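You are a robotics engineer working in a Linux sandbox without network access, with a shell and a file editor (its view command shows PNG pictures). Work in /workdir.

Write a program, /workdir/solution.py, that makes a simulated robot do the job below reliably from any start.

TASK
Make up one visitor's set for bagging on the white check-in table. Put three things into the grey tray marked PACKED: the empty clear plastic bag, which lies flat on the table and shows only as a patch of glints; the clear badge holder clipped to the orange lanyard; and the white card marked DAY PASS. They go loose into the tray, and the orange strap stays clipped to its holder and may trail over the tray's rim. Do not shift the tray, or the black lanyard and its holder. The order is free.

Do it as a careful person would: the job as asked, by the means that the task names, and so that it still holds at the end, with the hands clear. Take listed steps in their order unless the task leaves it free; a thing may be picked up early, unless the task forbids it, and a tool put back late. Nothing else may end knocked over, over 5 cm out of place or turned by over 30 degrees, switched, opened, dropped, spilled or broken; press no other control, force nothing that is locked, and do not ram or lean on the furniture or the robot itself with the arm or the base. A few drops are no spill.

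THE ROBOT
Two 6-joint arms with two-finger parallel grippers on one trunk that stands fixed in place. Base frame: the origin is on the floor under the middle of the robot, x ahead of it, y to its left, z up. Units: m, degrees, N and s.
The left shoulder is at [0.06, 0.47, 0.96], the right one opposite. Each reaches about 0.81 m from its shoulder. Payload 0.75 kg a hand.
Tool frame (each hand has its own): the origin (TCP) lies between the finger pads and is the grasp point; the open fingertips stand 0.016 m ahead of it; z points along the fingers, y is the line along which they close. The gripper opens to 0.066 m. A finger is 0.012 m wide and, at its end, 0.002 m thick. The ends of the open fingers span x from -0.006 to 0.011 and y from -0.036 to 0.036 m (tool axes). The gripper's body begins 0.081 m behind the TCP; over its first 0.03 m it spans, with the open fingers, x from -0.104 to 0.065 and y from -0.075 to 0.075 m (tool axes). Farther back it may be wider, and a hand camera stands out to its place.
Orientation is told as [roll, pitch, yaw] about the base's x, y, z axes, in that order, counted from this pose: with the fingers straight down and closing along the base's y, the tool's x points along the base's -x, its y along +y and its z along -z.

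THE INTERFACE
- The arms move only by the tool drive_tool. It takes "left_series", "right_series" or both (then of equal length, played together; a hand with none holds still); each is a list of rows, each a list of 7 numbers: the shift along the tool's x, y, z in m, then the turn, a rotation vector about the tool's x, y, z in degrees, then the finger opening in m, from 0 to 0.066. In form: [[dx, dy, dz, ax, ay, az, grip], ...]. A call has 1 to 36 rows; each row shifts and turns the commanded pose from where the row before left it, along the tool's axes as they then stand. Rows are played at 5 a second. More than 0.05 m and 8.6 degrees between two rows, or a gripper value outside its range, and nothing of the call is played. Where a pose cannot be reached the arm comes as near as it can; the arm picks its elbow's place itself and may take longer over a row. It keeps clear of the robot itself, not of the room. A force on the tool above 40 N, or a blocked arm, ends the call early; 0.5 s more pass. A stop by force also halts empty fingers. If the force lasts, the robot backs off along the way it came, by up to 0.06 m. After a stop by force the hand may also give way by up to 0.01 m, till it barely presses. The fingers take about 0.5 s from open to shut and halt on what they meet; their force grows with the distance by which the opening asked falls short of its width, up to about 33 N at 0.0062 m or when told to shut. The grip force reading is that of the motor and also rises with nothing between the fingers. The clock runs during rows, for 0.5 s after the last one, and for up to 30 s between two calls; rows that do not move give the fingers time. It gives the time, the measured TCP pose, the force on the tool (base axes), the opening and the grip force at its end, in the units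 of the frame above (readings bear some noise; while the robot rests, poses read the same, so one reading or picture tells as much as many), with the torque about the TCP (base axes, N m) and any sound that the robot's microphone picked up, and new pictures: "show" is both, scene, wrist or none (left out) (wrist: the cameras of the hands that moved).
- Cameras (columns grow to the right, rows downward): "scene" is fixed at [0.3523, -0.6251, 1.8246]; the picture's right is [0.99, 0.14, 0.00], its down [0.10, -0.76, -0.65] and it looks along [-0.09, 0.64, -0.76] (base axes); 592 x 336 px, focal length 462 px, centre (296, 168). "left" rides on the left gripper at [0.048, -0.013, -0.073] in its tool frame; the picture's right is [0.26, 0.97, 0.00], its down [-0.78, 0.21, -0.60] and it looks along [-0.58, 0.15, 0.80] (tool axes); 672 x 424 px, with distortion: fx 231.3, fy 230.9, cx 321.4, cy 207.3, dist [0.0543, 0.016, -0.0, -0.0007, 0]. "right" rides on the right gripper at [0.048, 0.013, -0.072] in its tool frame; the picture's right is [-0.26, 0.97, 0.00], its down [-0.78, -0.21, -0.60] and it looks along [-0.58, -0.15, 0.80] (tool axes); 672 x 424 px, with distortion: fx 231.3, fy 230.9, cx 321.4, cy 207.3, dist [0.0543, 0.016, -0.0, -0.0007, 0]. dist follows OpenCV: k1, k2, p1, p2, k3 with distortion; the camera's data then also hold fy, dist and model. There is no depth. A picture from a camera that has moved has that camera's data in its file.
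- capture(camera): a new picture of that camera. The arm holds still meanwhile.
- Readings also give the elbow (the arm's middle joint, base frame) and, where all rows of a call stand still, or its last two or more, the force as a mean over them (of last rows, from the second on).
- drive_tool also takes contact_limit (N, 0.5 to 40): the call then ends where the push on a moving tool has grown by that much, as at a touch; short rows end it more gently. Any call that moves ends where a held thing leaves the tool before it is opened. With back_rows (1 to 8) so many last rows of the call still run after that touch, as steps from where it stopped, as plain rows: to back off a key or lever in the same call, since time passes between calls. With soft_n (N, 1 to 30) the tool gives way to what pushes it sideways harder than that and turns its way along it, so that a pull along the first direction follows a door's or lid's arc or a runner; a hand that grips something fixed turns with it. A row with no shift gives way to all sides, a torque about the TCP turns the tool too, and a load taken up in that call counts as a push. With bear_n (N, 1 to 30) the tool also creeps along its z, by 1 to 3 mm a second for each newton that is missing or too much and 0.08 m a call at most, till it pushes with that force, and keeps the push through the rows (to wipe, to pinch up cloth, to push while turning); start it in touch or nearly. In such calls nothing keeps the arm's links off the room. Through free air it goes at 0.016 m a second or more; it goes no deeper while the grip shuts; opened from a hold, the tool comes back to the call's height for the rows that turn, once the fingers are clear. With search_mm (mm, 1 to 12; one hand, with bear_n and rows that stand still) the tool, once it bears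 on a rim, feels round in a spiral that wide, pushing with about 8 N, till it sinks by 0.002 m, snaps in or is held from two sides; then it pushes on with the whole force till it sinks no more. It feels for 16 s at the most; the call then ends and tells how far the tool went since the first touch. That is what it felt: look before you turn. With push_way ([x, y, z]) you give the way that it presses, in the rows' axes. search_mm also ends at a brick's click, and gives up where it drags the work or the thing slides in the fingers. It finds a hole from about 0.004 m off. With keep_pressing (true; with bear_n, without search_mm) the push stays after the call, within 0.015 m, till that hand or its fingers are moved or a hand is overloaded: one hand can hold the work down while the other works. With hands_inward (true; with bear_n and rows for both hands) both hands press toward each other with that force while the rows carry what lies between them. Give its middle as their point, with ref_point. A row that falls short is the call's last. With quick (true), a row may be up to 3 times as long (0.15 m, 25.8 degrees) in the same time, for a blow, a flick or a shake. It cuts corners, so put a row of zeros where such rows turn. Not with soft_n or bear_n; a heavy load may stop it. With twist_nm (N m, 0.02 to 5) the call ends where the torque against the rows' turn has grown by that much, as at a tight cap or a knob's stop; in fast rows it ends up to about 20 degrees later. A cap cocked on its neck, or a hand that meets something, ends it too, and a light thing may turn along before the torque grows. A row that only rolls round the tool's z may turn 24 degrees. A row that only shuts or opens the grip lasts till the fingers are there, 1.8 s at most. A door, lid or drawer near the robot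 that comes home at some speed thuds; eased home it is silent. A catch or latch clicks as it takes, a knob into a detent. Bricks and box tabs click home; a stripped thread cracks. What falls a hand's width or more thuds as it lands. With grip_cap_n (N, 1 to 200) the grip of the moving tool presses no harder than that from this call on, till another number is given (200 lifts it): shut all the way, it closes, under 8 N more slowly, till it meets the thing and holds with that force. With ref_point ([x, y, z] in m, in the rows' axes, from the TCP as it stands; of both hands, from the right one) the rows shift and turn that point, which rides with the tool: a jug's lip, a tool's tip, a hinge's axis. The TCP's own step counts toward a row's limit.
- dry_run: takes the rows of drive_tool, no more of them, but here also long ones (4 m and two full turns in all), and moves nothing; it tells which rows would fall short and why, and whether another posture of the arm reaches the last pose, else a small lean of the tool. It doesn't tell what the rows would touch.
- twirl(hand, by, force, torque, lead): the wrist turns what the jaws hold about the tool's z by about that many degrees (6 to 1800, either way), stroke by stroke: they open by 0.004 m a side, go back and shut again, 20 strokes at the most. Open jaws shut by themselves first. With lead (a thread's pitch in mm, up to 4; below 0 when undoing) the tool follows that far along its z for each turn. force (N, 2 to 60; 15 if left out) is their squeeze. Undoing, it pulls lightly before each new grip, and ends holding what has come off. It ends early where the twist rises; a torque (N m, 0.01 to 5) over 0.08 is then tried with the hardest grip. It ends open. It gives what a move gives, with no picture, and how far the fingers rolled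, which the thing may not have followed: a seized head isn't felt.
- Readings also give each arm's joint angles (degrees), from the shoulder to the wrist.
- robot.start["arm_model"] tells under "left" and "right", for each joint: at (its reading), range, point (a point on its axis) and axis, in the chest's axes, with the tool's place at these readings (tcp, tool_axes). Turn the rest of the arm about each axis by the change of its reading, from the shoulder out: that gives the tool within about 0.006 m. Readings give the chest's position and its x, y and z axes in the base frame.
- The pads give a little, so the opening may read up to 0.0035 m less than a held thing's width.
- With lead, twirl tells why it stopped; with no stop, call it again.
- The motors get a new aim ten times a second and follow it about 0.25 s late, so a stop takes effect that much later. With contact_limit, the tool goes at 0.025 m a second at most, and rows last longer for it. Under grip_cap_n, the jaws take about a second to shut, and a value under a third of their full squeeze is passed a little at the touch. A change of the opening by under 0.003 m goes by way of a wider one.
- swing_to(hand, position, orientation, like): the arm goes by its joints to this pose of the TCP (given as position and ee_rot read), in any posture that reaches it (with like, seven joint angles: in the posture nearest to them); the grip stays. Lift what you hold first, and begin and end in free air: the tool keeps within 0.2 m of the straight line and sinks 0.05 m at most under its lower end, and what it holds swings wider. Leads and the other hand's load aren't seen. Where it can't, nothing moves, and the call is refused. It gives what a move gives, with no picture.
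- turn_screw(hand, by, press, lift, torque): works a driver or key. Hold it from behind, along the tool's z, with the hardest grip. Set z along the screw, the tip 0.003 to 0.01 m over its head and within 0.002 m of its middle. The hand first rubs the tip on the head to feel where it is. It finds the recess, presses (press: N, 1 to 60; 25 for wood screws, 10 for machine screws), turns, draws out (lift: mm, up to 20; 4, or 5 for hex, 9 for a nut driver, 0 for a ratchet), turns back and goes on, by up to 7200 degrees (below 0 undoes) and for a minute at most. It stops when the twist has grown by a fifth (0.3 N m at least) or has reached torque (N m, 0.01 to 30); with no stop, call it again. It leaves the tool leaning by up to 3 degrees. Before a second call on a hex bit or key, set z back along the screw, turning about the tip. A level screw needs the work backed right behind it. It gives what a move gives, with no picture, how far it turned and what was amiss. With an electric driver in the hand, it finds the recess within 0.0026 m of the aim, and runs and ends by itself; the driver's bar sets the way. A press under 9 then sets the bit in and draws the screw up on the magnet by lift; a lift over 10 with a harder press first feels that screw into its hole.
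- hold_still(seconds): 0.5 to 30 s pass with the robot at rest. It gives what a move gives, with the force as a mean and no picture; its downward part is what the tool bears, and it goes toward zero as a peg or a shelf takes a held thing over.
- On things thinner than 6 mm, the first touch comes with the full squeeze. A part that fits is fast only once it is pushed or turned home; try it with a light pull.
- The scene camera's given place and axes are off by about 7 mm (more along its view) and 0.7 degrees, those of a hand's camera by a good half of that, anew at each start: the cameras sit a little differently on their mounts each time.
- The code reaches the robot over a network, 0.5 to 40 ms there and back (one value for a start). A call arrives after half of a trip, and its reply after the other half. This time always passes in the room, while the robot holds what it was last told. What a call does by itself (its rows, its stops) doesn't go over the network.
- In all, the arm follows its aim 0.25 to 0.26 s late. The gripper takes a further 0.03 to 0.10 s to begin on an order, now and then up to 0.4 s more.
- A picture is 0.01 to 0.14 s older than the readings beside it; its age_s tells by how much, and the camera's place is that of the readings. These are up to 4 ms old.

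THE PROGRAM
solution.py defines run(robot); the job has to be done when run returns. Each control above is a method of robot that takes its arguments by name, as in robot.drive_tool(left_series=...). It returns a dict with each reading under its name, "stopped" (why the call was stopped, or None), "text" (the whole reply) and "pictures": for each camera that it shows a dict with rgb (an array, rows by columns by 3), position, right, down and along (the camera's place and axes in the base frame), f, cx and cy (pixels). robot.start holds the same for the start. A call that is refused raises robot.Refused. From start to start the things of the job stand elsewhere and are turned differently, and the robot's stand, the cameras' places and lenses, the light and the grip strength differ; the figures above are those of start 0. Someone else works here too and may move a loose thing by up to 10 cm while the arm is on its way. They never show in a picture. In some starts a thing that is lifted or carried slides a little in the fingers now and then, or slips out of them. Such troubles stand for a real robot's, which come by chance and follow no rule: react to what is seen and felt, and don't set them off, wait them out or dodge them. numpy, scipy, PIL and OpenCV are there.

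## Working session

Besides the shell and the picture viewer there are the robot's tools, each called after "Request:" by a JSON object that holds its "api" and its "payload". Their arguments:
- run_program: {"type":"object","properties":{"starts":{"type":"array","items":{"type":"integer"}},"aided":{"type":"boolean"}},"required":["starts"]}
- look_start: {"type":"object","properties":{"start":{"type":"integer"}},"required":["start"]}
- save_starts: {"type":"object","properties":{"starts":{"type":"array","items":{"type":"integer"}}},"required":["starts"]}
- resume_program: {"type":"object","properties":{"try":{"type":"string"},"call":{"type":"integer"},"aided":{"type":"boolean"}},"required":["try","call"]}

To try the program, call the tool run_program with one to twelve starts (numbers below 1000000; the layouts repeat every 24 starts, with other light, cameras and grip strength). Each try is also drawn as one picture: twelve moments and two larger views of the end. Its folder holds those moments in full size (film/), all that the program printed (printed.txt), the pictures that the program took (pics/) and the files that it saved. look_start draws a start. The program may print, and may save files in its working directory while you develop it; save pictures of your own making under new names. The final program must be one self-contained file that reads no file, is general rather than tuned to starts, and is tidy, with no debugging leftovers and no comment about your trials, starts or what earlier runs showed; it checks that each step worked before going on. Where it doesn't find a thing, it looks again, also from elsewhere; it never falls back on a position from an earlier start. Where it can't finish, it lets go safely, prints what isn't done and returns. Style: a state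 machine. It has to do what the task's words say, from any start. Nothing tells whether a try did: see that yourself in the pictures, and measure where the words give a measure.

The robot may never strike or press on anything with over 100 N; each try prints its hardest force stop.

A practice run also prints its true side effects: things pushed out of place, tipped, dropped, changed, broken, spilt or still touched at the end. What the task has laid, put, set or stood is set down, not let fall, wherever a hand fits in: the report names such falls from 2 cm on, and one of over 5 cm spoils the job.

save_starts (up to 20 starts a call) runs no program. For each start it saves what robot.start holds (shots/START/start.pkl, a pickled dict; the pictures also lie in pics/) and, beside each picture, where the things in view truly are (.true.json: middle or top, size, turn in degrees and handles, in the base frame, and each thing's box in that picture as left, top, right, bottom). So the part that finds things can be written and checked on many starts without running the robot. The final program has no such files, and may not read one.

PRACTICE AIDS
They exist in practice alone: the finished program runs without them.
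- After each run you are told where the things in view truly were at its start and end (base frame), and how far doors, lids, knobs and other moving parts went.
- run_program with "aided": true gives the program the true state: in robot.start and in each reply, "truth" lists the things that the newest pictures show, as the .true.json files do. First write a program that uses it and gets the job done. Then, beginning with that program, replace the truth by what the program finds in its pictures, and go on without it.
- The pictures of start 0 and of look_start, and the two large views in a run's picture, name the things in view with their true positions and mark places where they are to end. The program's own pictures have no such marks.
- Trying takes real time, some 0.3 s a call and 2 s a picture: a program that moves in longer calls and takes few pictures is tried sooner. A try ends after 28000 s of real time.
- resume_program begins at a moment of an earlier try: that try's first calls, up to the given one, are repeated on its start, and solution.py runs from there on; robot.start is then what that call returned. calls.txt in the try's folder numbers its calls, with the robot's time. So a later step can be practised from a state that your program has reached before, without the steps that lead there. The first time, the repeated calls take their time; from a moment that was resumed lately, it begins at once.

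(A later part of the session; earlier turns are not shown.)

```bash
cd /workdir && python dev/bg.py 024 | cut -d'|' -f1 | head -12; python dev/lg.py 024 0 | cut -c1-260
```

```text
024_start132 mid [-18.  -1.  19.] gap 38 zc [13.  8. 24. 31.] ft None 
024_start133 mid [-22. -17.  15.] gap 11 zc [28. 19. 40. 12.] ft None 
024_start134 mid [-27.  26.  20.] gap 23 zc [ 3. 41. 25. 35.] ft None 
024_start135 mid [-23.  -4.  16.] gap 42 zc [20.  9. 24. 16.] ft None 
024_start136 mid [-21.   1.  20.] gap 44 zc [19. 32. 25. 31.] ft None 
024_start137 mid [-26.  -2.  18.] gap 32 zc [27. 15. 16. 23.] ft None 
024_start138 mid [-22.   7.  18.] gap 39 zc [21.  8. 41. 30.] ft None 
024_start139 mid [-26.   0.  20.] gap 35 zc [32. 25. 11. 43.] ft None 
024_start140 mid [-7. 19. 19.] gap 47 zc [15. 40.  7. 26.] ft None 
024_start141 mid [-26.   2.  19.] gap 41 zc [32. 13. 25. 10.] ft None 
024_start142 mid [-36.  15.  21.] gap 29 zc [49.  8. 21. 10.] ft None 
024_start143 mid [-23.   0.  20.] gap 37 zc [20. 12. 22. 23.] ft None 
=== 024_start132
0 start <SURV> <CHOO> <SEAR>
INSPECT card [1 7 -1] tray [14 8 -1] edge 0.2953 -0.8 h 0.9399 [-0. -0. -0. 0. -0. -0.]
SLIDE card [9 -1 -1] tray [9 0 0] edge 0.3017 -1.4 h 0.9413 [-0.9 0.2 0.1 -1.4 -2.1 0.3]
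INSPECT card [12 3 -1] tray [10 2 1] edge 0.3105 0.1 h 0.9409 [ 0.4 0.1 -0.1 -2.9 -1.7 2.6]
PINCH_FLAT card [8 3 0] tray [11 3 1] edge 0.3101 0.2 h 0.9408 [ 0.3 -0. 0.2 -3.1 -1.8 2.5]
LAY_FLAT card [2 4 2] tray [6 7 1] edge 0.3085 0.8 h 0.9406 [ 0.5 -0.3 0.4 -3.6 -1. 3.4] <CONF> <CHOO> <SEAR>
INSPECT holder [6 4 0] tray [6 6 1] edge 0.3069 0.6 h 0.9407 [-0.1 -0.3 0.2 1.8 -1.4 1. ]
PINCH_FLAT holder [6 5 0] tray [5 6 1] edge 0.3054 0.3 h 0.9410 [-0.4 -0.2 0.4 2.1 -1.6 0.7]
LAY_FLAT holder [0 1 0] tray [1 2 0] edge 0.3014 -0.1 h 0.9417 [-0.4 -0.7 0.2 2.1 -0.3 1.3] <CONF> <CHOO> <SEAR>
INSPECT bag [-1 1 4] tray [0 1 0] edge 0.3013 -0.1 h 0.9416 [-0.4 -0.7 0.2 2.2 -0.3 1.3]
PINCH_BAG bag [-8 7 1] tray [0 1 0] edge 0.3013 -0.1 h 0.9416 [ 1.4 -0.3 0.3 -3.5 -0.9 3.3]
slant 2.71 0.22
slant 0.59 0.22
slant -0.05 0.22
LAY_BAG bag [15 -3 1] tray [0 2 0] edge 0.3013 -0.1 h 0.9416 [ 1.4 -0.3 0.3 -3.5 -0.8 3.3] <CONF> <CHOO>
FINISH bag [168 181 1] tray [0 2 0] edge 0.3013 -0.1 h 0.9417 [ 1.4 -0.3 0.2 -3.4 -0.9 3.2]
cpu 6.84764301 
 The day pass ok;The orange lanyard's badge holder ok;The plastic bag ok;
=== 024_start133
0 start <SURV> <CHOO> <SEAR>
INSPECT card [14 -3 0] tray [30 5 0] edge 0.3142 -0.4 h 0.9399 [ 0. -0. -0. -0. -0. -0.]
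SLIDE card [6 -2 0] tray [6 -3 0] edge 0.3037 -0.6 h 0.9415 [-0.8 -0.2 0.2 1.5 -1.5 2.4]
INSPECT card [7 -1 -1] tray [6 -3 0] edge 0.3048 -0.4 h 0.9410 [-0.7 -0.2 0.2 1.2 -1.4 2.7]
PINCH_FLAT card [5 -2 -1] tray [6 -2 0] edge 0.3046 -0.3 h 0.9409 [-0.6 -0.3 0.3 1.2 -1.5 2.8]
LAY_FLAT card [1 -4 -2] tray [1 -1 0] edge 0.3010 -0.1 h 0.9409 [-0.5 -0.6 0.8 1.3 -1.2 3.2] <CONF> <CHOO> <SEAR>
INSPECT holder [2 -2 0] tray [2 -1 0] edge 0.3016 -0.0 h 0.9415 [ 0.9 -0. 0.4 -2.7 -0.1 0.4]
PINCH_FLAT holder [2 -1 0] tray [3 0 0] edge 0.3023 0.0 h 0.9417 [ 0.8 -0. 0.4 -2.7 -0.3 0.2]
LAY_FLAT holder [-3 -4 0] tray [-2 -4 0] edge 0.2992 -0.2 h 0.9422 [ 0.7 -0.2 0.2 -2.4 0.7 0.4] <CONF> <CHOO> <SEAR>
INSPECT bag [0 -11 0] tray [-2 -4 0] edge 0.2992 -0.2 h 0.9422 [ 0.7 -0.2 0.2 -2.4 0.6 0.3]
PINCH_BAG bag [-2 0 -2] tray [-2 -4 0] edge 0.2992 -0.2 h 0.9422 [-0.1 -0.8 0.7 1.2 -1.1 3.4]
slant 2.81 -0.27
slant 0.77 -0.27
slant 0.34 -0.27
slant 0.26 -0.27
LAY_BAG bag [20 -3 -2] tray [-2 -4 0] edge 0.2992 -0.2 h 0.9421 [-0.1 -0.6 0.6 1.2 -1.1 3.4] <CONF> <CHOO>
FINISH bag [208 228 -2] tray [-2 -4 0] edge 0.2992 -0.2 h 0.9421 [-0.1 -0.6 0.6 1.2 -1.1 3.4]
cpu 6.878398129 
 The day pass ok;The orange lanyard's badge holder ok;The plastic bag ok;
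=== 024_start134
0 start <SURV> <CHOO> <SEAR>
INSPECT card [-12 -3 0] tray [8 -1 -1] edge 0.2372 0.1 h 0.9400 [-0. 0. 0. -0. 0. -0.]
SLIDE card [1 -11 1] tray [2 -26 2] edge 0.2538 0.5 h 0.9442 [-0.3 -0.6 0.3 -0.5 -1.6 -3.6]
INSPECT card [6 -4 3] tray [5 -21 2] edge 0.2622 1.6 h 0.9449 [ 1. -1. 0.4 -2.7 -1.2 -1.8]
PINCH_FLAT card [2 -2 2] tray [5 -20 2] edge 0.2625 1.8 h 0.9437 [ 1. -0.9 0.5 -2.9 -1.3 -1.8]
LAY_FLAT card [-2 -2 3] tray [1 -12 2] edge 0.2600 1.6 h 0.9418 [ 1.1 -0.6 0.5 -3.7 -0.5 -1.8] <CONF> <CHOO> <SEAR>
INSPECT holder [3 0 1] tray [3 -2 1] edge 0.2564 1.0 h 0.9419 [-0.8 -0.3 0.3 1.3 -0.8 1.9]
PINCH_FLAT holder [6 0 0] tray [4 0 1] edge 0.2539 0.5 h 0.9424 [-0.3 -0.2 0.3 0.7 -1.2 3. ]
LAY_FLAT holder [1 0 0] tray [0 -2 0] edge 0.2509 0.2 h 0.9429 [-0.1 -0.8 0.5 0.8 -0.6 3.6] <CONF> <CHOO> <SEAR>
INSPECT bag [-1 -1 1] tray [0 -2 0] edge 0.2508 0.2 h 0.9430 [-0.1 -0.7 0.4 0.8 -0.5 3.6]
PINCH_BAG bag [-3 7 1] tray [0 -2 0] edge 0.2508 0.2 h 0.9430 [ 1.4 -0.7 0.4 -3.8 -0.3 -3. ]
slant 3.43 -0.43
slant 0.18 -0.43
LAY_BAG bag [10 -7 1] tray [-1 -1 0] edge 0.2506 0.1 h 0.9428 [ 1.3 -0.6 0.4 -3.7 -0.3 -3. ] <CONF> <CHOO>
FINISH bag [197 159 1] tray [-1 -1 0] edge 0.2506 0.1 h 0.9429 [ 1.4 -0.6 0.4 -3.7 -0.3 -3. ]
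cpu 6.69326204 
 The day pass ok;The orange lanyard's badge holder ok;The plastic bag ok;
=== 024_start135
0 start <SURV> <CHOO> <SEAR>
INSPECT card [5 -3 -1] tray [26 1 0] edge 0.2588 0.5 h 0.9400 [0. 0. 0. 0. 0. 0.]
SLIDE card [11 1 0] tray [12 3 0] edge 0.2626 0.3 h 0.9427 [-0.4 -0.3 0. -0.2 -2.9 1.9]
INSPECT card [-1 -60 0] tray [11 3 0] edge 0.2609 0.2 h 0.9419 [-0.4 -0.3 0. -0.1 -2.8 1.7]
INSPECT card [10 0 0] tray [11 3 0] edge 0.2605 0.1 h 0.9419 [-0.4 -0.4 0.1 0. -2.8 1.7]
SLIDE card [10 1 0] tray [11 4 0] edge 0.2602 0.0 h 0.9421 [-0.5 -0.4 0.1 -0. -2.8 1.6]
INSPECT card [15 0 0] tray [13 3 0] edge 0.2630 0.2 h 0.9407 [-0.3 -0.3 0.3 -0.2 -3.1 1.8]
PINCH_FLAT card [11 1 1] tray [13 3 0] edge 0.2630 0.3 h 0.9406 [-0.3 -0.4 0.3 -0.3 -3.1 1.9]
LAY_FLAT card [9 0 0] tray [12 4 0] edge 0.2631 0.5 h 0.9402 [-0.2 -0.4 0.4 -0.6 -2.9 2.3] <CONF> <CHOO> <SEAR>
INSPECT holder [10 7 0] tray [12 5 0] edge 0.2622 0.4 h 0.9403 [-0.2 -0.5 0.4 -0.5 -2.9 2.2]
PINCH_FLAT holder [5 2 0] tray [7 1 0] edge 0.2569 -0.3 h 0.9404 [-1.4 -0.3 0.3 2.9 -1. -1.5]
LAY_FLAT holder [0 1 -1] tray [2 -2 -1] edge 0.2539 -0.6 h 0.9407 [-1.2 -0.9 0.5 2.7 -0.2 -0.8] <CONF> <CHOO> <SEAR>
INSPECT bag [23 -4 14] tray [2 -2 -1] edge 0.2539 -0.6 h 0.9408 [-1.2 -0.8 0.4 2.7 -0.2 -0.8]
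PINCH_BAG bag [2 0 -1] tray [2 -2 -1] edge 0.2539 -0.6 h 0.9408 [ 0.9 -0.5 0.3 -0.5 -2.8 2.3]
slant 2.5 0.08
slant 0.7 0.08
slant 0.16 0.08
LAY_BAG bag [20 -16 -1] tray [2 -2 -1] edge 0.2538 -0.6 h 0.9408 [ 0.9 -0.4 0.3 -0.6 -2.8 2.3] <CONF> <CHOO>
FINISH bag [183 177 -1] tray [2 -2 -1] edge 0.2538 -0.6 h 0.9408 [ 0.9 -0.4 0.3 -0.5 -2.9 2.3]
cpu 7.59175027 
 The day pass ok;The orange lanyard's badge holder ok;The plastic bag ok;
=== 024_start136
0 start <SURV> <CHOO> <SEAR>
INSPECT card [10 -11 0] tray [22 -6 -1] edge 0.3125 0.1 h 0.9402 [0. 0. 0. 0. 0. 0.]
SLIDE card [3 -1 0] tray [7 -4 0] edge 0.3010 -0.3 h 0.9422 [-0.4 -0.2 0.2 1.6 -0.1 -0.1]
INSPECT card [5 -3 -1] tray [6 -6 0] edge 0.2997 -0.3 h 0.9407 [-0.4 -0.3 0.3 1.8 -0.1 -0.2]
PINCH_FLAT card [2 -4 -1] tray [5 -7 0] edge 0.3000 -0.3 h 0.9406 [-0.4 -0.3 0.3 1.9 -0.1 -0.3]
LAY_FLAT card [-3 -5 1] tray [0 -4 0] edge 0.2961 -0.3 h 0.9444 [-0.4 -0.4 -0.4 1.8 1.3 -0.2] <CONF> <CHOO> <SEAR>
INSPECT holder [2 -1 0] tray [5 2 0] edge 0.3009 0.3 h 0.9446 [-0.2 -0.7 -0. 1.2 0.2 -0.9]
PINCH_FLAT holder [2 2 0] tray [6 3 1] edge 0.3013 0.3 h 0.9447 [-0.6 -0.6 0.1 1.7 -0.2 -2. ]
LAY_FLAT holder [-3 0 0] tray [1 -1 0] edge 0.2975 -0.1 h 0.9459 [-1. -1.1 0.1 2.2 0.9 -1.7] <CONF> <CHOO> <SEAR>
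INSPECT bag [4 7 2] tray [1 -1 0] edge 0.2974 -0.1 h 0.9460 [-0.9 -1.1 0.1 2.3 0.9 -1.7]
PINCH_BAG bag [-1 8 -8] tray [0 -1 0] edge 0.2972 -0.1 h 0.9456 [-0.6 -0.5 -0.6 1.9 1.4 -0. ]
slant 2.53 0.13
slant 0.55 0.14
slant 0.1 0.13
LAY_BAG bag [17 -7 -8] tray [0 -1 0] edge 0.2969 -0.1 h 0.9454 [-0.6 -0.3 -0.6 1.9 1.4 -0. ] <CONF> <CHOO>
FINISH bag [136 189 -8] tray [0 -1 0] edge 0.2969 -0.1 h 0.9455 [-0.7 -0.3 -0.6 1.9 1.5 0. ]
cpu 7.224341262 
 The day pass ok;The orange lanyard's badge holder ok;The plastic bag ok;
=== 024_start137
0 start <SURV> <CHOO> <SEAR>
INSPECT card [-11 -5 2] tray [10 -7 0] edge 0.2881 0.1 h 0.9401 [ 0. -0. -0. 0. 0. 0.]
SLIDE card [0 -1 -1] tray [1 -4 0] edge 0.3003 -0.1 h 0.9425 [-0.3 -0.6 0.5 1.4 -0.1 5.6]
INSPECT card [11 -89 -1] tray [0 -3 -1] edge 0.2987 -0.1 h 0.9418 [-0.4 -0.6 0.5 1.5 0.1 5.5]
INSPECT card [0 -2 -1] tray [1 -4 -1] edge 0.2976 -0.4 h 0.9419 [-0.6 -0.6 0.5 1.8 -0. 5.2]
SLIDE card [-1 -2 -1] tray [0 -4 -1] edge 0.2984 -0.2 h 0.9423 [-0.5 -0.7 0.5 1.8 0. 5.5]
INSPECT card [3 -1 0] tray [0 -4 -1] edge 0.2986 -0.2 h 0.9410 [-0.5 -0.6 0.7 1.8 -0.2 5.5]
PINCH_FLAT card [-1 -2 0] tray [0 -4 -1] edge 0.2981 -0.2 h 0.9408 [-0.5 -0.7 0.8 1.8 -0.2 5.6]
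LAY_FLAT card [-1 -8 0] tray [-2 -4 -1] edge 0.2959 -0.2 h 0.9401 [-0.4 -0.7 0.9 1.8 0.1 5.7] <CONF> <CHOO> <SEAR>
INSPECT holder [3 -1 0] tray [4 3 0] edge 0.3015 0.5 h 0.9405 [-0.2 -0.2 0.2 1.1 0.8 2.8]
PINCH_FLAT holder [2 2 0] tray [3 3 0] edge 0.3007 0.4 h 0.9410 [-0.5 -0.2 0.4 1.5 0.5 1.7]
LAY_FLAT holder [-4 0 0] tray [-1 0 0] edge 0.2973 -0.0 h 0.9417 [-0.8 -0.7 0.5 2. 1.4 2. ] <CONF> <CHOO> <SEAR>
INSPECT bag [3 -1 0] tray [-1 -1 0] edge 0.2973 -0.0 h 0.9416 [-0.8 -0.6 0.4 2. 1.4 2. ]
PINCH_BAG bag [-2 3 1] tray [-1 -1 0] edge 0.2973 -0.0 h 0.9416 [-0.7 -0.8 0.7 1.7 0.2 5.6]
slant 2.1 0.31
slant 0.43 0.31
slant 0.07 0.31
LAY_BAG bag [23 -5 1] tray [-1 0 0] edge 0.2972 -0.0 h 0.9416 [-0.8 -0.7 0.7 1.7 0.3 5.5] <CONF> <CHOO>
FINISH bag [182 178 1] tray [-1 0 0] edge 0.2972 -0.0 h 0.9417 [-0.7 -0.7 0.7 1.8 0.2 5.4]
cpu 7.579647653 
 The day pass ok;The orange lanyard's badge holder ok;The plastic bag ok;
=== 024_start138
0 start <SURV> <CHOO> <SEAR>
INSPECT card [-9 14 0] tray [15 16 -3] edge 0.2445 0.7 h 0.9402 [-0. -0. 0. -0. 0. -0.]
SLIDE card [-1 2 1] tray [-2 2 1] edge 0.2583 1.7 h 0.9418 [-0.2 -0.1 0.1 1.9 0.3 -1.4]
INSPECT card [4 -5 0] tray [-1 -4 0] edge 0.2541 0.4 h 0.9374 [-0.9 0.3 0.5 2.9 -0.6 -3.1]
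PINCH_FLAT card [0 -3 1] tray [-1 -3 0] edge 0.2529 0.4 h 0.9374 [-0.9 0.1 0.8 2.9 -0.6 -3.1]
LAY_FLAT card [-1 -5 -1] tray [-3 -2 0] edge 0.2508 0.3 h 0.9365 [-0.8 0.2 0.7 2.7 -0.2 -3.2] <CONF> <CHOO> <SEAR>
INSPECT holder [-6 -5 -1] tray [-3 -1 0] edge 0.2506 0.2 h 0.9363 [-0.8 0.2 0.7 2.8 -0.3 -3.3]
PINCH_FLAT holder [-1 0 0] tray [-1 0 0] edge 0.2497 -0.0 h 0.9371 [-0. -0.2 0.7 -0.8 -0.6 -0. ]
LAY_FLAT holder [-4 -1 0] tray [-4 -2 0] edge 0.2479 -0.2 h 0.9377 [ 0.9 -0.5 0.8 -1.5 -0.2 1.1] <CONF> <CHOO> <SEAR>
INSPECT bag [-2 -3 5] tray [-4 -2 0] edge 0.2479 -0.2 h 0.9377 [ 0.9 -0.5 0.8 -1.5 -0.2 1.1]
PINCH_BAG bag [-6 0 1] tray [-4 -2 0] edge 0.2479 -0.2 h 0.9377 [-0.6 0.1 0.5 2.8 -0.1 -3.5]
slant 3.42 -0.15
slant 0.89 -0.15
slant -0.23 -0.15
LAY_BAG bag [10 -14 1] tray [-3 -3 0] edge 0.2482 -0.1 h 0.9377 [-0.6 -0. 0.6 2.8 -0.2 -3.5] <CONF> <CHOO>
FINISH bag [205 184 1] tray [-3 -3 0] edge 0.2482 -0.1 h 0.9377 [-0.6 -0. 0.6 2.8 -0.2 -3.5]
cpu 6.625595505 
 The day pass ok;The orange lanyard's badge holder ok;The plastic bag ok;
=== 024_start139
0 start <SURV> <CHOO> <SEAR>
INSPECT card [-9 -11 0] tray [8 -16 1] edge 0.2845 -0.4 h 0.9402 [-0. -0. -0. -0. -0. 0.]
SLIDE card [-1 -10 -1] tray [-3 -10 -1] edge 0.2946 -0.7 h 0.9437 [-0.4 -0.5 0.3 3.5 -0.2 -0.4]
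INSPECT card [-1 -7 -1] tray [-4 -9 -1] edge 0.2933 -0.7 h 0.9434 [-0.4 -0.6 0.2 3.5 0.2 -0.4]
PINCH_FLAT card [-4 -8 -1] tray [-4 -9 -1] edge 0.2936 -0.7 h 0.9431 [-0.3 -0.6 0.2 3.6 0.2 -0.3]
LAY_FLAT card [-5 -7 -1] tray [-5 -8 -1] edge 0.2926 -0.8 h 0.9454 [-0.3 -0.6 -0.3 3.3 0.9 -0.2] <CONF> <CHOO> <SEAR>
INSPECT holder [0 -4 0] tray [0 -4 -1] edge 0.2968 -0.2 h 0.9460 [ 1.4 -0.2 -0.2 -4.5 -1.9 1.2]
PINCH_FLAT holder [5 1 1] tray [4 2 0] edge 0.3038 0.7 h 0.9449 [ 2. -0. -0. -5. -2.9 1.1]
LAY_FLAT holder [2 -5 0] tray [1 -1 0] edge 0.3014 0.4 h 0.9457 [ 2.1 -0.4 -0. -5.2 -2. 1.5] <CONF> <CHOO> <SEAR>
INSPECT bag [9 1 0] tray [1 -1 0] edge 0.3014 0.4 h 0.9457 [ 2.1 -0.5 -0. -5.2 -2. 1.5]
PINCH_BAG bag [1 0 1] tray [2 0 0] edge 0.3015 0.4 h 0.9459 [-1.3 -0.7 -0.4 3.3 0.9 -0.3]
slant 2.18 0.29
slant 0.76 0.29
slant 0.14 0.29
LAY_BAG bag [24 -12 1] tray [1 0 0] edge 0.3013 0.4 h 0.9457 [-1.2 -0.5 -0.5 3.4 0.9 -0.2] <CONF> <CHOO>
FINISH bag [118 186 1] tray [1 0 0] edge 0.3013 0.4 h 0.9457 [-1.2 -0.5 -0.5 3.4 0.9 -0.2]
cpu 7.168736697 
 The day pass ok;The orange lanyard's badge holder ok;The plastic bag ok;
=== 024_start140
0 start <SURV> <CHOO> <SEAR>
INSPECT card [-9 5 1] tray [12 -2 0] edge 0.2289 -1.4 h 0.9401 [ 0. -0. 0. 0. 0. 0.]
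SLIDE card [-3 -2 0] tray [-4 -8 0] edge 0.2488 0.5 h 0.9413 [ 0.5 -0.1 0.4 -1.7 0.8 -0.9]
INSPECT card [-1 -1 0] tray [-3 -6 0] edge 0.2491 0.6 h 0.9414 [ 0.5 -0.2 0.3 -1.8 1. -0.7]
PINCH_FLAT card [-5 0 1] tray [-3 -6 0] edge 0.2487 0.5 h 0.9415 [ 0.5 -0.3 0.4 -1.9 1. -0.6]
LAY_FLAT card [-8 0 0] tray [-4 -3 0] edge 0.2453 0.1 h 0.9400 [ 0.4 -0.2 0.5 -2.1 1.5 -1.1] <CONF> <CHOO> <SEAR>
INSPECT holder [-1 -4 0] tray [-4 -1 0] edge 0.2448 0.1 h 0.9395 [ 0.4 -0.2 0.5 -2. 1.4 -1.1]
PINCH_FLAT holder [3 2 1] tray [2 3 1] edge 0.2504 0.8 h 0.9404 [-0.3 -0.5 0.4 0. -1.5 -0.4]
LAY_FLAT holder [0 1 1] tray [0 2 0] edge 0.2493 0.7 h 0.9407 [ 0.5 -0.9 0.7 -0.6 -1.4 0.5] <CONF> <CHOO> <SEAR>
INSPECT bag [4 7 -2] tray [0 2 0] edge 0.2492 0.6 h 0.9407 [ 0.5 -0.9 0.7 -0.6 -1.3 0.5]
PINCH_BAG bag [-5 12 1] tray [0 2 0] edge 0.2492 0.6 h 0.9407 [-0.1 -0.2 0.3 -2. 1.6 -1.1]
slant 3.19 -0.22
slant 0.35 -0.22
slant 0.35 -0.22
slant -0.13 -0.22
LAY_BAG bag [10 -1 1] tray [0 2 0] edge 0.2492 0.6 h 0.9407 [-0.1 -0.2 0.3 -2. 1.6 -1.1] <CONF> <CHOO>
FINISH bag [200 163 1] tray [0 2 0] edge 0.2492 0.6 h 0.9405 [-0.1 -0.2 0.4 -1.9 1.5 -1.2]
cpu 6.385782185 
 The day pass ok;The orange lanyard's badge holder ok;The plastic bag ok;
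=== 024_start141
0 start <SURV> <CHOO> <SEAR>
INSPECT card [-13 -23 0] tray [-11 -28 1] edge 0.2336 -0.4 h 0.9402 [-0. -0. -0. -0. -0. -0.]
SLIDE card [2 -2 -1] tray [1 -2 0] edge 0.2483 -0.9 h 0.9419 [ 0.7 0. -0. -2.4 -0.7 -0.4]
INSPECT card [4 0 -1] tray [0 -1 0] edge 0.2501 -0.4 h 0.9432 [ 1. -0.2 -0.1 -2.8 -0.4 0.2]
PINCH_FLAT card [1 1 -1] tray [0 -1 0] edge 0.2502 -0.3 h 0.9429 [ 1. -0.2 0. -3. -0.5 0.3]
LAY_FLAT card [-2 -1 -1] tray [-1 0 0] edge 0.2493 -0.3 h 0.9429 [ 1.1 -0.3 0. -3.1 -0.3 0.4] <CONF> <CHOO> <SEAR>
INSPECT holder [4 -1 1] tray [3 2 1] edge 0.2522 0.1 h 0.9434 [ 1.3 -0.3 0.3 -2.5 -1.8 1.2]
PINCH_FLAT holder [5 1 1] tray [4 3 1] edge 0.2540 0.3 h 0.9431 [ 1. -0.3 0.4 -2.3 -2.1 0.9]
LAY_FLAT holder [0 2 0] tray [0 0 1] edge 0.2515 0.1 h 0.9431 [ 0.9 -0.6 0.6 -2.1 -1.5 1.1] <CONF> <CHOO> <SEAR>
INSPECT bag [6 -1 0] tray [0 0 0] edge 0.2514 0.1 h 0.9431 [ 0.9 -0.7 0.6 -2.1 -1.6 1. ]
PINCH_BAG bag [-1 7 0] tray [1 0 0] edge 0.2514 0.1 h 0.9432 [ 1.1 -0.4 0.1 -3. -0.3 0.6]
slant 3.35 -0.59
slant 0.67 -0.59
slant 0.12 -0.59
LAY_BAG bag [14 -10 0] tray [1 0 0] edge 0.2513 0.1 h 0.9432 [ 1.1 -0.3 0. -3. -0.3 0.7] <CONF> <CHOO>
FINISH bag [147 205 0] tray [1 0 0] edge 0.2513 0.1 h 0.9432 [ 1.1 -0.3 0. -3. -0.3 0.6]
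cpu 7.065532113 
 The day pass ok;The orange lanyard's badge holder ok;The plastic bag ok;
=== 024_start142
0 start <SURV> <CHOO> <SEAR>
INSPECT card [-2 3 0] tray [-1 2 1] edge 0.2489 0.3 h 0.9400 [0. 0. 0. 0. 0. 0.]
SLIDE card [4 -9 -1] tray [4 -11 -1] edge 0.2495 -1.3 h 0.9446 [-0.8 -0.4 0.2 3.5 -1.8 -0.4]
INSPECT card [-88 -23 -1] tray [3 -11 -1] edge 0.2490 -1.1 h 0.9437 [-0.8 -0.6 0.3 3.5 -1.5 -0.2]
INSPECT card [3 -10 -1] tray [3 -11 -1] edge 0.2488 -1.0 h 0.9437 [-0.8 -0.6 0.3 3.5 -1.5 -0.2]
SLIDE card [1 -6 0] tray [2 -7 0] edge 0.2499 -0.3 h 0.9441 [-0.5 -0.8 0.5 3.1 -1.2 0.5]
INSPECT card [3 -5 -3] tray [3 -8 0] edge 0.2511 -0.2 h 0.9428 [-0.5 -0.7 0.7 3.1 -1.4 0.7]
PINCH_FLAT card [1 -7 -1] tray [2 -7 0] edge 0.2506 -0.3 h 0.9429 [-0.4 -0.6 0.6 3.3 -1.5 0.7]
LAY_FLAT card [-1 -9 0] tray [-2 -5 0] edge 0.2482 -0.6 h 0.9415 [-0.5 -0.5 0.5 3.1 -0.9 0.4] <CONF> <CHOO> <SEAR>
INSPECT holder [-1 -6 0] tray [-2 -6 0] edge 0.2482 -0.6 h 0.9418 [-0.5 -0.5 0.5 3.1 -1. 0.4]
PINCH_FLAT holder [8 2 0] tray [7 2 1] edge 0.2567 0.4 h 0.9429 [-0.6 -0.8 0.3 2.8 -2.1 -2. ]
LAY_FLAT holder [4 2 0] tray [5 1 1] edge 0.2549 0.2 h 0.9437 [-1.1 -1.2 0.5 3.4 -1.9 -2.2] <CONF> <CHOO> <SEAR>
INSPECT bag [0 -11 -25] tray [5 1 1] edge 0.2550 0.2 h 0.9437 [-1.1 -1.1 0.4 3.4 -1.8 -2.2]
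PINCH_BAG bag [-1 3 2] tray [5 1 1] edge 0.2550 0.2 h 0.9437 [-1.5 -0.7 0.4 3.1 -0.7 0.3]
slant 3.48 -0.21
slant 0.64 -0.21
slant 0.26 -0.21
LAY_BAG bag [14 -5 2] tray [5 1 1] edge 0.2550 0.2 h 0.9437 [-1.5 -0.7 0.4 3.1 -0.7 0.3] <CONF> <CHOO>
FINISH bag [193 161 2] tray [5 1 1] edge 0.2551 0.2 h 0.9439 [-1.5 -0.7 0.4 3. -0.7 0.2]
cpu 7.177336852 
 The day pass ok;The orange lanyard's badge holder ok;The plastic bag ok;
=== 024_start143
0 start <SURV> <CHOO> <SEAR>
INSPECT card [-4 12 -1] tray [-5 7 0] edge 0.2921 -0.1 h 0.9400 [-0. -0. -0. -0. -0. -0.]
SLIDE card [-2 2 0] tray [-2 2 0] edge 0.2992 0.1 h 0.9416 [ 0.4 -0.5 0.3 -0.7 0. -1.4]
INSPECT card [5 0 -1] tray [0 -2 0] edge 0.3005 -0.1 h 0.9401 [ 0.2 -0.3 0.4 -0.5 -0.6 -1.8]
PINCH_FLAT card [1 1 0] tray [0 -2 0] edge 0.3006 -0.1 h 0.9401 [ 0.2 -0.3 0.4 -0.5 -0.6 -1.8]
LAY_FLAT card [-1 -7 0] tray [-4 -3 0] edge 0.2989 -0.1 h 0.9392 [ 0.4 -0.3 0.5 -0.3 -0.3 -1.5] <CONF> <CHOO> <SEAR>
INSPECT holder [-3 -1 0] tray [-3 -2 0] edge 0.2986 -0.1 h 0.9394 [ 0.4 -0.3 0.5 -0.3 -0.4 -1.6]
PINCH_FLAT holder [1 1 0] tray [0 0 0] edge 0.3010 0.1 h 0.9397 [ 0.1 0.2 0.2 -0.6 0.1 -1.8]
LAY_FLAT holder [-2 0 0] tray [-5 -3 0] edge 0.2984 -0.1 h 0.9403 [-0.1 -0.1 0.3 -0.2 0.8 -1.7] <CONF> <CHOO> <SEAR>
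INSPECT bag [1 3 0] tray [-4 -3 0] edge 0.2984 -0.1 h 0.9403 [ 0.5 -0.4 0.4 -0.3 -0.3 -1.5]
PINCH_BAG bag [-4 -3 0] tray [-4 -3 0] edge 0.2984 -0.1 h 0.9403 [ 0.5 -0.4 0.4 -0.3 -0.3 -1.5]
slant 3.18 -0.02
slant 0.67 -0.02
slant 0.12 -0.02
LAY_BAG bag [14 -9 0] tray [-5 -2 0] edge 0.2983 -0.1 h 0.9404 [ 0.5 -0.3 0.4 -0.3 -0.2 -1.6] <CONF> <CHOO>
FINISH bag [217 222 0] tray [-4 -2 0] edge 0.2983 -0.1 h 0.9405 [ 0.5 -0.3 0.4 -0.3 -0.2 -1.6]
cpu 6.353491768 
 The day pass ok;The orange lanyard's badge holder ok;The plastic bag ok;
```

```bash
cd /workdir && cat src/p2.py
```

```text
# ---------------------------------------------------------------- pictures

def blurred(image, sigma):
    return cv2.GaussianBlur(image.astype(np.float32), (0, 0), sigma)


def disc(radius):
    return cv2.getStructuringElement(cv2.MORPH_ELLIPSE, (2 * radius + 1, 2 * radius + 1))


def grown(mask, radius):
    return cv2.dilate(mask.astype(np.uint8), disc(radius)) > 0


def sample(image, pixels):
    """The image's values at a grid of pixel places; zero outside it."""
    return cv2.remap(image.astype(np.float32), pixels.astype(np.float32), None, cv2.INTER_LINEAR)


class Shot:
    """A picture, the readings beside it, and the feature images drawn from it."""

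    def __init__(self, name, picture, readings):
        self.name, self.readings = name, dict(readings)
        self.read_camera = pose(picture["position"], np.column_stack(
            [picture["right"], picture["down"], picture["along"]]))
        self.focal = np.array([picture["f"], picture.get("fy", picture["f"])])
        self.middle = np.array([picture["cx"], picture["cy"]])
        self.distortion = picture.get("dist", np.zeros(5))
        self.rgb = np.asarray(picture["rgb"], np.float32)
        red, green, blue = np.moveaxis(blurred(self.rgb, 0.8) + 6, 2, 0)
        self.red, self.grey = red, (red + green + blue) / 3
        self.light = np.log(self.grey)
        dimness = np.maximum(np.percentile(self.light, 85) - 0.4 - self.light, 0)
        self.pale_violet = blurred(np.log(blue / green), 0.8) - 0.3 * dimness
        self.purple = np.log(red * blue / green ** 2)
        self.orange = (red > 2.4 * blue) & (red > 1.4 * green) & (red > 70)
        self.clear = np.ones(red.shape, bool)

    def project(self, camera, points):
        local = apply(inverse(camera), points)
        x, y = np.moveaxis(np.clip(local[..., :2] / np.maximum(local[..., 2:], 1e-4), -4, 4), -1, 0)
        k1, k2, p1, p2, k3 = self.distortion
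        r2 = x * x + y * y
        scale = 1 + r2 * (k1 + r2 * (k2 + r2 * k3))
        bent = np.stack([x * scale + 2 * p1 * x * y + p2 * (r2 + 2 * x * x),
                         y * scale + p1 * (r2 + 2 * y * y) + 2 * p2 * x * y], axis=-1)
        return bent * self.focal + self.middle

    def on_level(self, camera, pixels, height):
        """Where the downward rays through these pixels meet the level at that height."""
        if not len(pixels):
            return np.zeros((0, 3))
        flat = cv2.undistortPoints(((pixels - self.middle) / self.focal)[:, None], np.eye(3),
                                   np.array(self.distortion, float))[:, 0]
        rays = np.column_stack([flat, np.ones(len(flat))]) @ camera[:3, :3].T
        rays = rays[rays[:, 2] < -0.05]
        return camera[:3, 3] + rays * (height - camera[2, 3]) / rays[:, 2:]

    def covered(self, camera, points):
        """The pixels that the hull of these points covers."""
        mask = np.zeros(self.clear.shape, np.uint8)
        ahead = points[apply(inverse(camera), points)[:, 2] > 0.005]
        if len(ahead):
            cv2.fillConvexPoly(mask, cv2.convexHull(self.project(camera, ahead).astype(np.int32)), 1)
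        return mask > 0


class Plan:
    """A square piece of a picture redrawn as seen from straight above; columns are x, rows y."""

    def __init__(self, shot, camera, centre, radius, cell):
        self.centre, self.cell, self.half = np.asarray(centre, float), cell, int(radius / cell)
        steps = np.arange(-self.half, self.half + 1) * cell
        x, y = np.meshgrid(steps, steps)
        self.points = np.dstack([x, y, np.zeros_like(x)]) + self.centre
        self.pixels = shot.project(camera, self.points)
        self.seen = self.of(shot.clear) > 0.99

    def of(self, image):
        return sample(image, self.pixels)

    def turned_steps(self, feature, usable, yaws):
        """For each yaw: the feature's steps along and across it and where they count, in a
        plan turned by that yaw."""
        image = blurred(self.of(feature), 0.7)
        kernel = np.array([[-1, 0, 0, 0, 1]], np.float32)
        layers = np.dstack([cv2.filter2D(image, -1, kernel), cv2.filter2D(image, -1, kernel.T),
                            ~grown(~usable, 3)]).astype(np.float32)
        for yaw in yaws:
            matrix = cv2.getRotationMatrix2D((self.half, self.half), yaw / DEG, 1)
            dx, dy, counts = cv2.split(cv2.warpAffine(layers, matrix, image.shape))
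            cos, sin = np.float32([np.cos(yaw), np.sin(yaw)])
            yield yaw, cos * dx + sin * dy, cos * dy - sin * dx, counts

    def place(self, yaw, column, row):
        """The base-frame point of a cell of the plan turned by yaw."""
        return self.centre + rotation(yaw * UP) @ [column - self.half, row - self.half, 0] * self.cell

    def rectangles(self, feature, usable, size_at, contrast, slack):
        """Rectangles whose inside is higher in the feature, as (score, rectangle), best first.

        A side that shows counts for a rectangle, one that should show and doesn't counts
        against it, and a hidden one is left out. A full outline scores 1.
        """
        found, reach = [], 2 * round(slack / self.cell) + 1
        for yaw, along, across, counts in self.turned_steps(feature, usable, np.arange(0, 180, 4) * DEG):
            size = size_at(yaw)
            length, width = (round(side / self.cell / 2) for side in size)
            total = 0
            for axis, step, other, offset, span in ((1, along, across, length, width),
                                                    (0, across, along, width, length)):
                side_shape = (1, 2 * span + 1) if axis else (2 * span + 1, 1)
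                slack_shape = (1, reach) if axis else (reach, 1)
                for sign in (1, -1):
                    vote = (np.clip((sign * step - np.abs(other)) / contrast, 0, 1) - 0.35) * counts
                    side = cv2.boxFilter(vote, -1, side_shape, normalize=False, borderType=cv2.BORDER_CONSTANT)
                    side = 0.9 * cv2.dilate(side, np.ones(slack_shape, np.uint8)) + 0.1 * side
                    total = total + np.roll(side, sign * offset, axis)
            inner = total[width:-width, length:-length]
            _, best, _, (column, row) = cv2.minMaxLoc(inner)
            centre = self.place(yaw, column + length, row + width)
            found.append((best / (2.6 * (length + width)), Rectangle(centre, yaw, size)))
        return sorted(found, key=lambda item: -item[0])


# ---------------------------------------------------------------- the estimate

ACROSS = np.arange(-70, 70.1, 0.5)


class World:
    """A Kalman filter over the places of the table, tray, card and holder, the cameras' seats
    on their mounts and the offsets of the arms' joints, fed with outlines found in pictures."""

    MOUNT = [0.004] * 3 + [0.4 * DEG] * 3
    OFFSETS = np.array([1.2, 0.6, 0.7, 3.0, 2.0, 3.5]) * DEG
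    LOOSE = [0.1, 0.1, 0.5]
    SPREADS = {"scene": [0.007, 0.007, 0.012] + [0.7 * DEG] * 3, "left": MOUNT, "right": MOUNT,
               "left joints": OFFSETS, "right joints": OFFSETS, "height": [0.005],
               "edge": [0.1, 0.5], "tray": LOOSE, "card": LOOSE, "holder": LOOSE}
    CONTRAST = {"fingers": 0.35, "edge": 0.15, "tray": 0.1, "card": 0.025, "holder": 0.025}

    def __init__(self, start):
        self.kinematics = {hand: Kinematics(start, hand) for hand in HANDS}
        ends = np.cumsum([len(spread) for spread in self.SPREADS.values()])
        self.slot = {name: np.arange(end - len(spread), end)
                     for (name, spread), end in zip(self.SPREADS.items(), ends)}
        self.state = np.zeros(ends[-1])
        self.covariance = np.diag(np.concatenate(list(self.SPREADS.values())) ** 2)
        self.state[self.slot["height"]] = TABLE_HEIGHT
        self.placed = set()

    def part(self, name, state=None):
        return (self.state if state is None else state)[self.slot[name]]

    @property
    def height(self):
        return self.part("height")[0]

    def table(self, state=None):
        """The table's frame: on its near edge, x pointing onto the table."""
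        x, yaw = self.part("edge", state)
        return pose([x, 0, self.part("height", state)[0]], rotation(yaw * UP))

    def inset(self, points):
        """How far points lie inside the table's near edge."""
        return apply(inverse(self.table()), points)[..., 0]

    def thing(self, name, state=None):
        x, y, yaw = self.part(name, state)
        return Rectangle(np.array([x, y, self.part("height", state)[0]]), yaw, SIZES[name])

    def tray_clearance(self, points):
        """How near the points come to the tray's walls."""
        above = np.maximum(points[:, 2] - self.height - TRAY_HEIGHT, 0)
        return np.hypot(self.thing("tray").distance(points), above).min()

    def clearance(self, points):
        """How near the points come to the table or the tray."""
        above = np.maximum(points[:, 2] - self.height, 0)
        return min(np.hypot(np.minimum(self.inset(points), 0), above).min(), self.tray_clearance(points))

    def correction(self, hand, joints, state=None):
        """What turns a read pose of the hand into its true pose."""
        chain = self.kinematics[hand].chain
        return chain(joints + self.part(hand + " joints", state))[0] @ inverse(chain(joints)[0])

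    def tool(self, hand, reading, state=None):
        return self.correction(hand, reading.joints, state) @ reading.tool

    def camera(self, shot, state=None):
        seat = self.part(shot.name, state)
        camera = shot.read_camera @ pose(seat[:3], rotation(seat[3:]))
        if shot.name in HANDS:
            return self.correction(shot.name, shot.readings[shot.name].joints, state) @ camera
        return camera

    def plan(self, shot, centre, radius, cell, above=0.0):
        return Plan(shot, self.camera(shot), [centre[0], centre[1], self.height + above], radius, cell)

    def mask_robot(self, shot):
        """Mark the parts of a picture that the robot itself hides."""
        hulls = []
        for hand in HANDS if shot.name == "scene" else [shot.name]:
            reading = shot.readings[hand]
            tool = self.tool(hand, reading)
            hulls += [apply(tool, on_finger(FINGER_HULL, side, reading.width)) for side in (1, -1)]
            if shot.name == "scene":
                hulls += [apply(tool, lattice(box, 2)) for box in BODY_BOXES]
                links = self.kinematics[hand].chain(reading.joints)[1][[1, 2, 4, 5]]
                padding = lattice([(-0.03, 0.03)] * 3, 2)
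                hulls += [np.vstack([near + padding, far + padding]) for near, far in zip(links, links[1:])]
        camera = self.camera(shot)
        shot.clear = ~grown(np.any([shot.covered(camera, hull) for hull in hulls], axis=0), 5)

    def tray_mask(self, shot):
        length, width = SIZES["tray"]
        box = lattice([(-length / 2, length / 2), (-width / 2, width / 2), (0, TRAY_HEIGHT)], 6)
        return shot.covered(self.camera(shot), apply(self.thing("tray").frame, box))

    def outline(self, name, shot, viewpoint, state):
        """The lines of an outline as seen from viewpoint, each with the higher side on its left."""
        if name == "fingers":
            reading = shot.readings[shot.name]
            lines = [on_finger(FINGER_EDGES, side, reading.width)[:, ::-side] for side in (1, -1)]
            return apply(self.tool(shot.name, reading, state), np.vstack(lines))
        if name == "edge":
            ends = np.array([[0, y, 0] for y in np.linspace(0.6, -0.45, 8)])
            return apply(self.table(state), np.stack([ends[:-1], ends[1:]], axis=1))
        corners = self.thing(name, state).corners()
        lines = np.stack([corners, np.roll(corners, -1, axis=0)], axis=1)
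        if name == "tray":
            hidden_foot = np.cross(lines[:, 1] - lines[:, 0], viewpoint - lines[:, 0])[:, 2] > 0
            lines[hidden_foot] += TRAY_HEIGHT * UP
            return lines[:, ::-1]
        return lines + (0.002 * UP if name == "holder" else 0)

    @staticmethod
    def slope(function, state, columns):
        """The function's value and its derivative by the given columns of the state."""
        value = function(state)
        slope = np.zeros((len(value), len(state)))
        for column in columns:
            nudged = state.copy()
            nudged[column] += 1e-5
            slope[:, column] = (function(nudged) - value) / 1e-5
        return value, slope

    def fuse(self, misfit, columns, mean, covariance, state, tolerance):
        """Combine a prior with misfits given in standard deviations; those far beyond the
        tolerance count little. Returns the state, its covariance and the cost."""
        information = np.linalg.inv(covariance)
        for _ in range(2):
            value, slope = self.slope(misfit, state, columns)
            step = np.zeros(len(state))
            for scale in (8, 4, 2, 1, 1, 1):
                weighted = slope.T / (1 + ((value + slope @ step) / (scale * tolerance)) ** 2) ** 2
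                posterior = np.linalg.inv(information + weighted @ slope)
                step = posterior @ (information @ (mean - state) - weighted @ value)
            state = state + step
        squares = misfit(state) ** 2
        cost = (state - mean) @ information @ (state - mean) + np.sum(squares / (1 + squares / tolerance ** 2))
        return state, (posterior + posterior.T) / 2, cost

    def released(self, name, values):
        """State and covariance with all that is known of one thing replaced by a rough guess."""
        state, covariance, slot = self.state.copy(), self.covariance.copy(), self.slot[name]
        state[slot] = values
        covariance[slot, :] = covariance[:, slot] = 0
        covariance[slot, slot] = np.array(self.SPREADS[name]) ** 2
        return state, covariance

    def forget(self, name):
        self.state, self.covariance = self.released(name, self.part(name))
        self.placed.discard(name)

    def loosen(self, hand):
        """Allow for the joints' offsets changing a little with the posture."""
        slot = self.slot[hand + " joints"]
        self.covariance[slot, slot] += (0.05 * self.OFFSETS) ** 2

    def follow(self, shot, name, guess=None, slack=0.01):
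        """Fit an outline to the picture, from a fresh guess of its place or else from where it
        is believed to be. Tells whether most of the outline in view was found, and in a
        believable place; only then does the estimate change."""
        mean, covariance = self.state, self.covariance
        if name != "fingers":
            mean, covariance = self.released(name, self.part(name) if guess is None else guess)
        viewpoint = self.camera(shot)[:3, 3]
        columns = np.concatenate([self.slot[part] for part in (shot.name, shot.name + " joints", "height", name)
                                  if part in self.slot])
        parts = np.linspace(0.08, 0.92, 5 if name == "fingers" else 20)[:, None]

        def points(state, ahead=0.0):
            lines = self.outline(name, shot, viewpoint, state)[:, None]
            return (lines[:, :, 0] + (parts + ahead) * (lines[:, :, 1] - lines[:, :, 0])).reshape(-1, 3)

        def pixels(state, ahead=0.0):
            return shot.project(self.camera(shot, state), points(state, ahead))

        def tangents(state):
            return unit(pixels(state, 0.01) - pixels(state))

        def sideways(state, left):
            return np.sum(pixels(state) * left, axis=1)

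        per_metre = shot.focal[0] / np.linalg.norm(points(mean) - viewpoint, axis=1)
        noise = np.hypot(1.2, 0.0012 * per_metre)
        usable = self.stands_out(name, points(mean), viewpoint)
        doubt = np.hypot(noise, per_metre * self.vagueness(shot, name, points(mean), points(mean, 0.01)))
        state, reach = mean, slack * per_metre
        if guess is None and name != "fingers":
            merit, left, _ = self.steps(shot, name, pixels(mean), tangents(mean))
            slope = self.slope(lambda state: sideways(state, left), mean, columns)[1]
            state = mean + self.consensus(merit * usable[:, None], slope, noise, name)
        for narrowing in (1.0, 0.4, 0.1):
            merit, left, in_view = self.steps(shot, name, pixels(state), tangents(state))
            nearness = 1 - (ACROSS / (narrowing * reach + 2 * noise)[:, None]) ** 2
            merit = merit * (nearness > 0) * (1.5 + nearness)
            spots = pixels(state) + ACROSS[merit.argmax(axis=1), None] * left
            in_view &= usable
            found = in_view & merit.any(axis=1)
            if found.sum() < 15:
                return False

            def misfit(state, spots=spots, left=left, found=found):
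                return ((sideways(state, left) - np.sum(spots * left, axis=1)) / doubt)[found]

            state, posterior, cost = self.fuse(misfit, columns, mean, covariance, state, 1.8 + 2 * narrowing)
        share = np.sum(np.abs(misfit(state)) < 1.5) / in_view.sum()
        surprise = (state - mean) @ np.linalg.solve(covariance, state - mean)
        trace("follow", name, shot, share, spots[found], pixels(state)[in_view], pixels(mean)[in_view])
        trace("surprise", name, surprise)
        if share < 0.6 or surprise > 30:
            return False
        if name in self.placed:
            before = self.state.copy()
            yaw = self.slot[name][-1]
            before[yaw] = state[yaw] + wrapped(before[yaw] - state[yaw], np.pi)
            unmoved = self.fuse(misfit, columns, before, self.covariance, state, 2.0)
            trace("unmoved", unmoved[2] - cost)
            if unmoved[2] < cost + 20:
                state, posterior, _ = unmoved
            elif guess is None and (share < 0.85 or found.sum() < 25):
                return False
        self.state, self.covariance = state, posterior
        self.placed |= {name} & self.slot.keys()
        return True

    def stands_out(self, name, points, viewpoint):
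        """Which points of an outline are neither covered nor lost against what lies behind."""
        if name == "edge":
            sight_at_rim = points + (viewpoint - points) * TRAY_HEIGHT / max(viewpoint[2] - self.height, 0.06)
            gaps = [self.thing(other).distance(points) for other in ("tray", "card", "holder")]
            return np.min([*gaps, self.thing("tray").distance(sight_at_rim)], axis=0) > 0.02
        if name == "tray":
            rays = points - viewpoint
            behind = viewpoint + rays * ((self.height - viewpoint[2]) / np.minimum(rays[:, 2:], -1e-3))
            return (self.inset(behind) > 0.012) & (np.linalg.norm(behind - points, axis=1) < 0.25)
        return np.ones(len(points), bool)

    def vagueness(self, shot, name, points, onward):
        """How little each point of an outline is trusted, in metres: the scene camera is far off,
        and the tray's walls mirror the table when seen edge-on and cast shadows at their foot."""
        if shot.name == "scene":
            return 0.06
        inside = np.cross(self.camera(shot)[:3, 3] - points, unit(onward - points))[:, 2]
        return 0.015 * ((name == "tray") & (inside < 0.06))

    def steps(self, shot, name, pixels, tangents):
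        """Search across a line, at each of its pixels, for steps that may mark it. Returns their
        merit at each offset to the left, that direction, and which of the pixels are in view."""
        left = tangents @ [[0, -1], [1, 0]]
        across = pixels[:, None] + ACROSS[:, None] * left[:, None]
        feature = {"holder": np.exp(shot.pale_violet), "tray": shot.red}.get(name, shot.grey)
        clear = {"fingers": np.ones_like(shot.clear), "tray": shot.clear}.get(
            name, shot.clear & ~grown(shot.orange, 3))
        sides = [across + gap * left[:, None] for gap in (1.5, -1.5)]
        high, low = (np.mean([sample(feature, side + shift * tangents[:, None]) for shift in range(-3, 4)], axis=0)
                     for side in sides)
        free = np.all([sample(np.pad(clear[4:-4, 4:-4], 4), side) > 0.99 for side in sides], axis=0)
        step = (high - low) * free
        peaks = step > self.CONTRAST[name] * low
        for shift in (1, -1):
            peaks &= (step >= np.roll(step, shift, axis=1)) & np.roll(free, shift, axis=1)
        table_like = np.minimum(high / np.percentile(feature, 85), 0.8) ** 2
        merit = {"edge": step * high ** 4, "tray": np.tanh(step / (low + 1)) * table_like}.get(name, step)
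        return merit * peaks, left, free[:, len(ACROSS) // 2]

    def consensus(self, merit, slope, noise, name):
        """The likely change of state that lays most of an outline on steps, by random trials."""
        points, places = np.nonzero(merit)
        if not len(points):
            return 0
        merit = merit / (merit.max(axis=1, keepdims=True) + 0.2 * merit.max())
        odds = merit[points, places].astype(float) ** 2
        picks = np.random.default_rng(0).choice(len(points), (3000, 6), p=odds / odds.sum())
        rows, offsets = points[picks], ACROSS[places[picks]]
        covariance = self.covariance.copy()
        covariance[self.slot[name], self.slot[name]] += (0.04 * np.array(self.SPREADS[name])) ** 2
        kernel = slope @ covariance @ slope.T
        among = kernel[rows[:, :, None], rows[:, None]] + noise[rows, None] ** 2 * np.eye(6)
        weights = np.linalg.solve(among, offsets[..., None])
        met = np.searchsorted(ACROSS[:-1], np.sum(kernel[rows] * weights, axis=1))
        support = cv2.dilate(merit, np.ones((1, 13)))[np.arange(len(merit)), met].sum(axis=1)
        best = np.argmax(support - 0.2 * np.sum(weights[..., 0] * offsets, axis=1))
        return covariance @ slope[rows[best]].T @ weights[best, :, 0]

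    def touched(self, hand, reading, above):
        """Learn from the fingertips resting that far above the table."""
        def misfit(state):
            lowest = min(tip_height(self.tool(hand, reading, state), side, reading.width) for side in (1, -1))
            return (lowest - above - self.part("height", state)) / 0.001

        columns = np.r_[self.slot[hand + " joints"], self.slot["height"]]
        self.state, self.covariance, _ = self.fuse(misfit, columns, self.state, self.covariance, self.state, 4)
```

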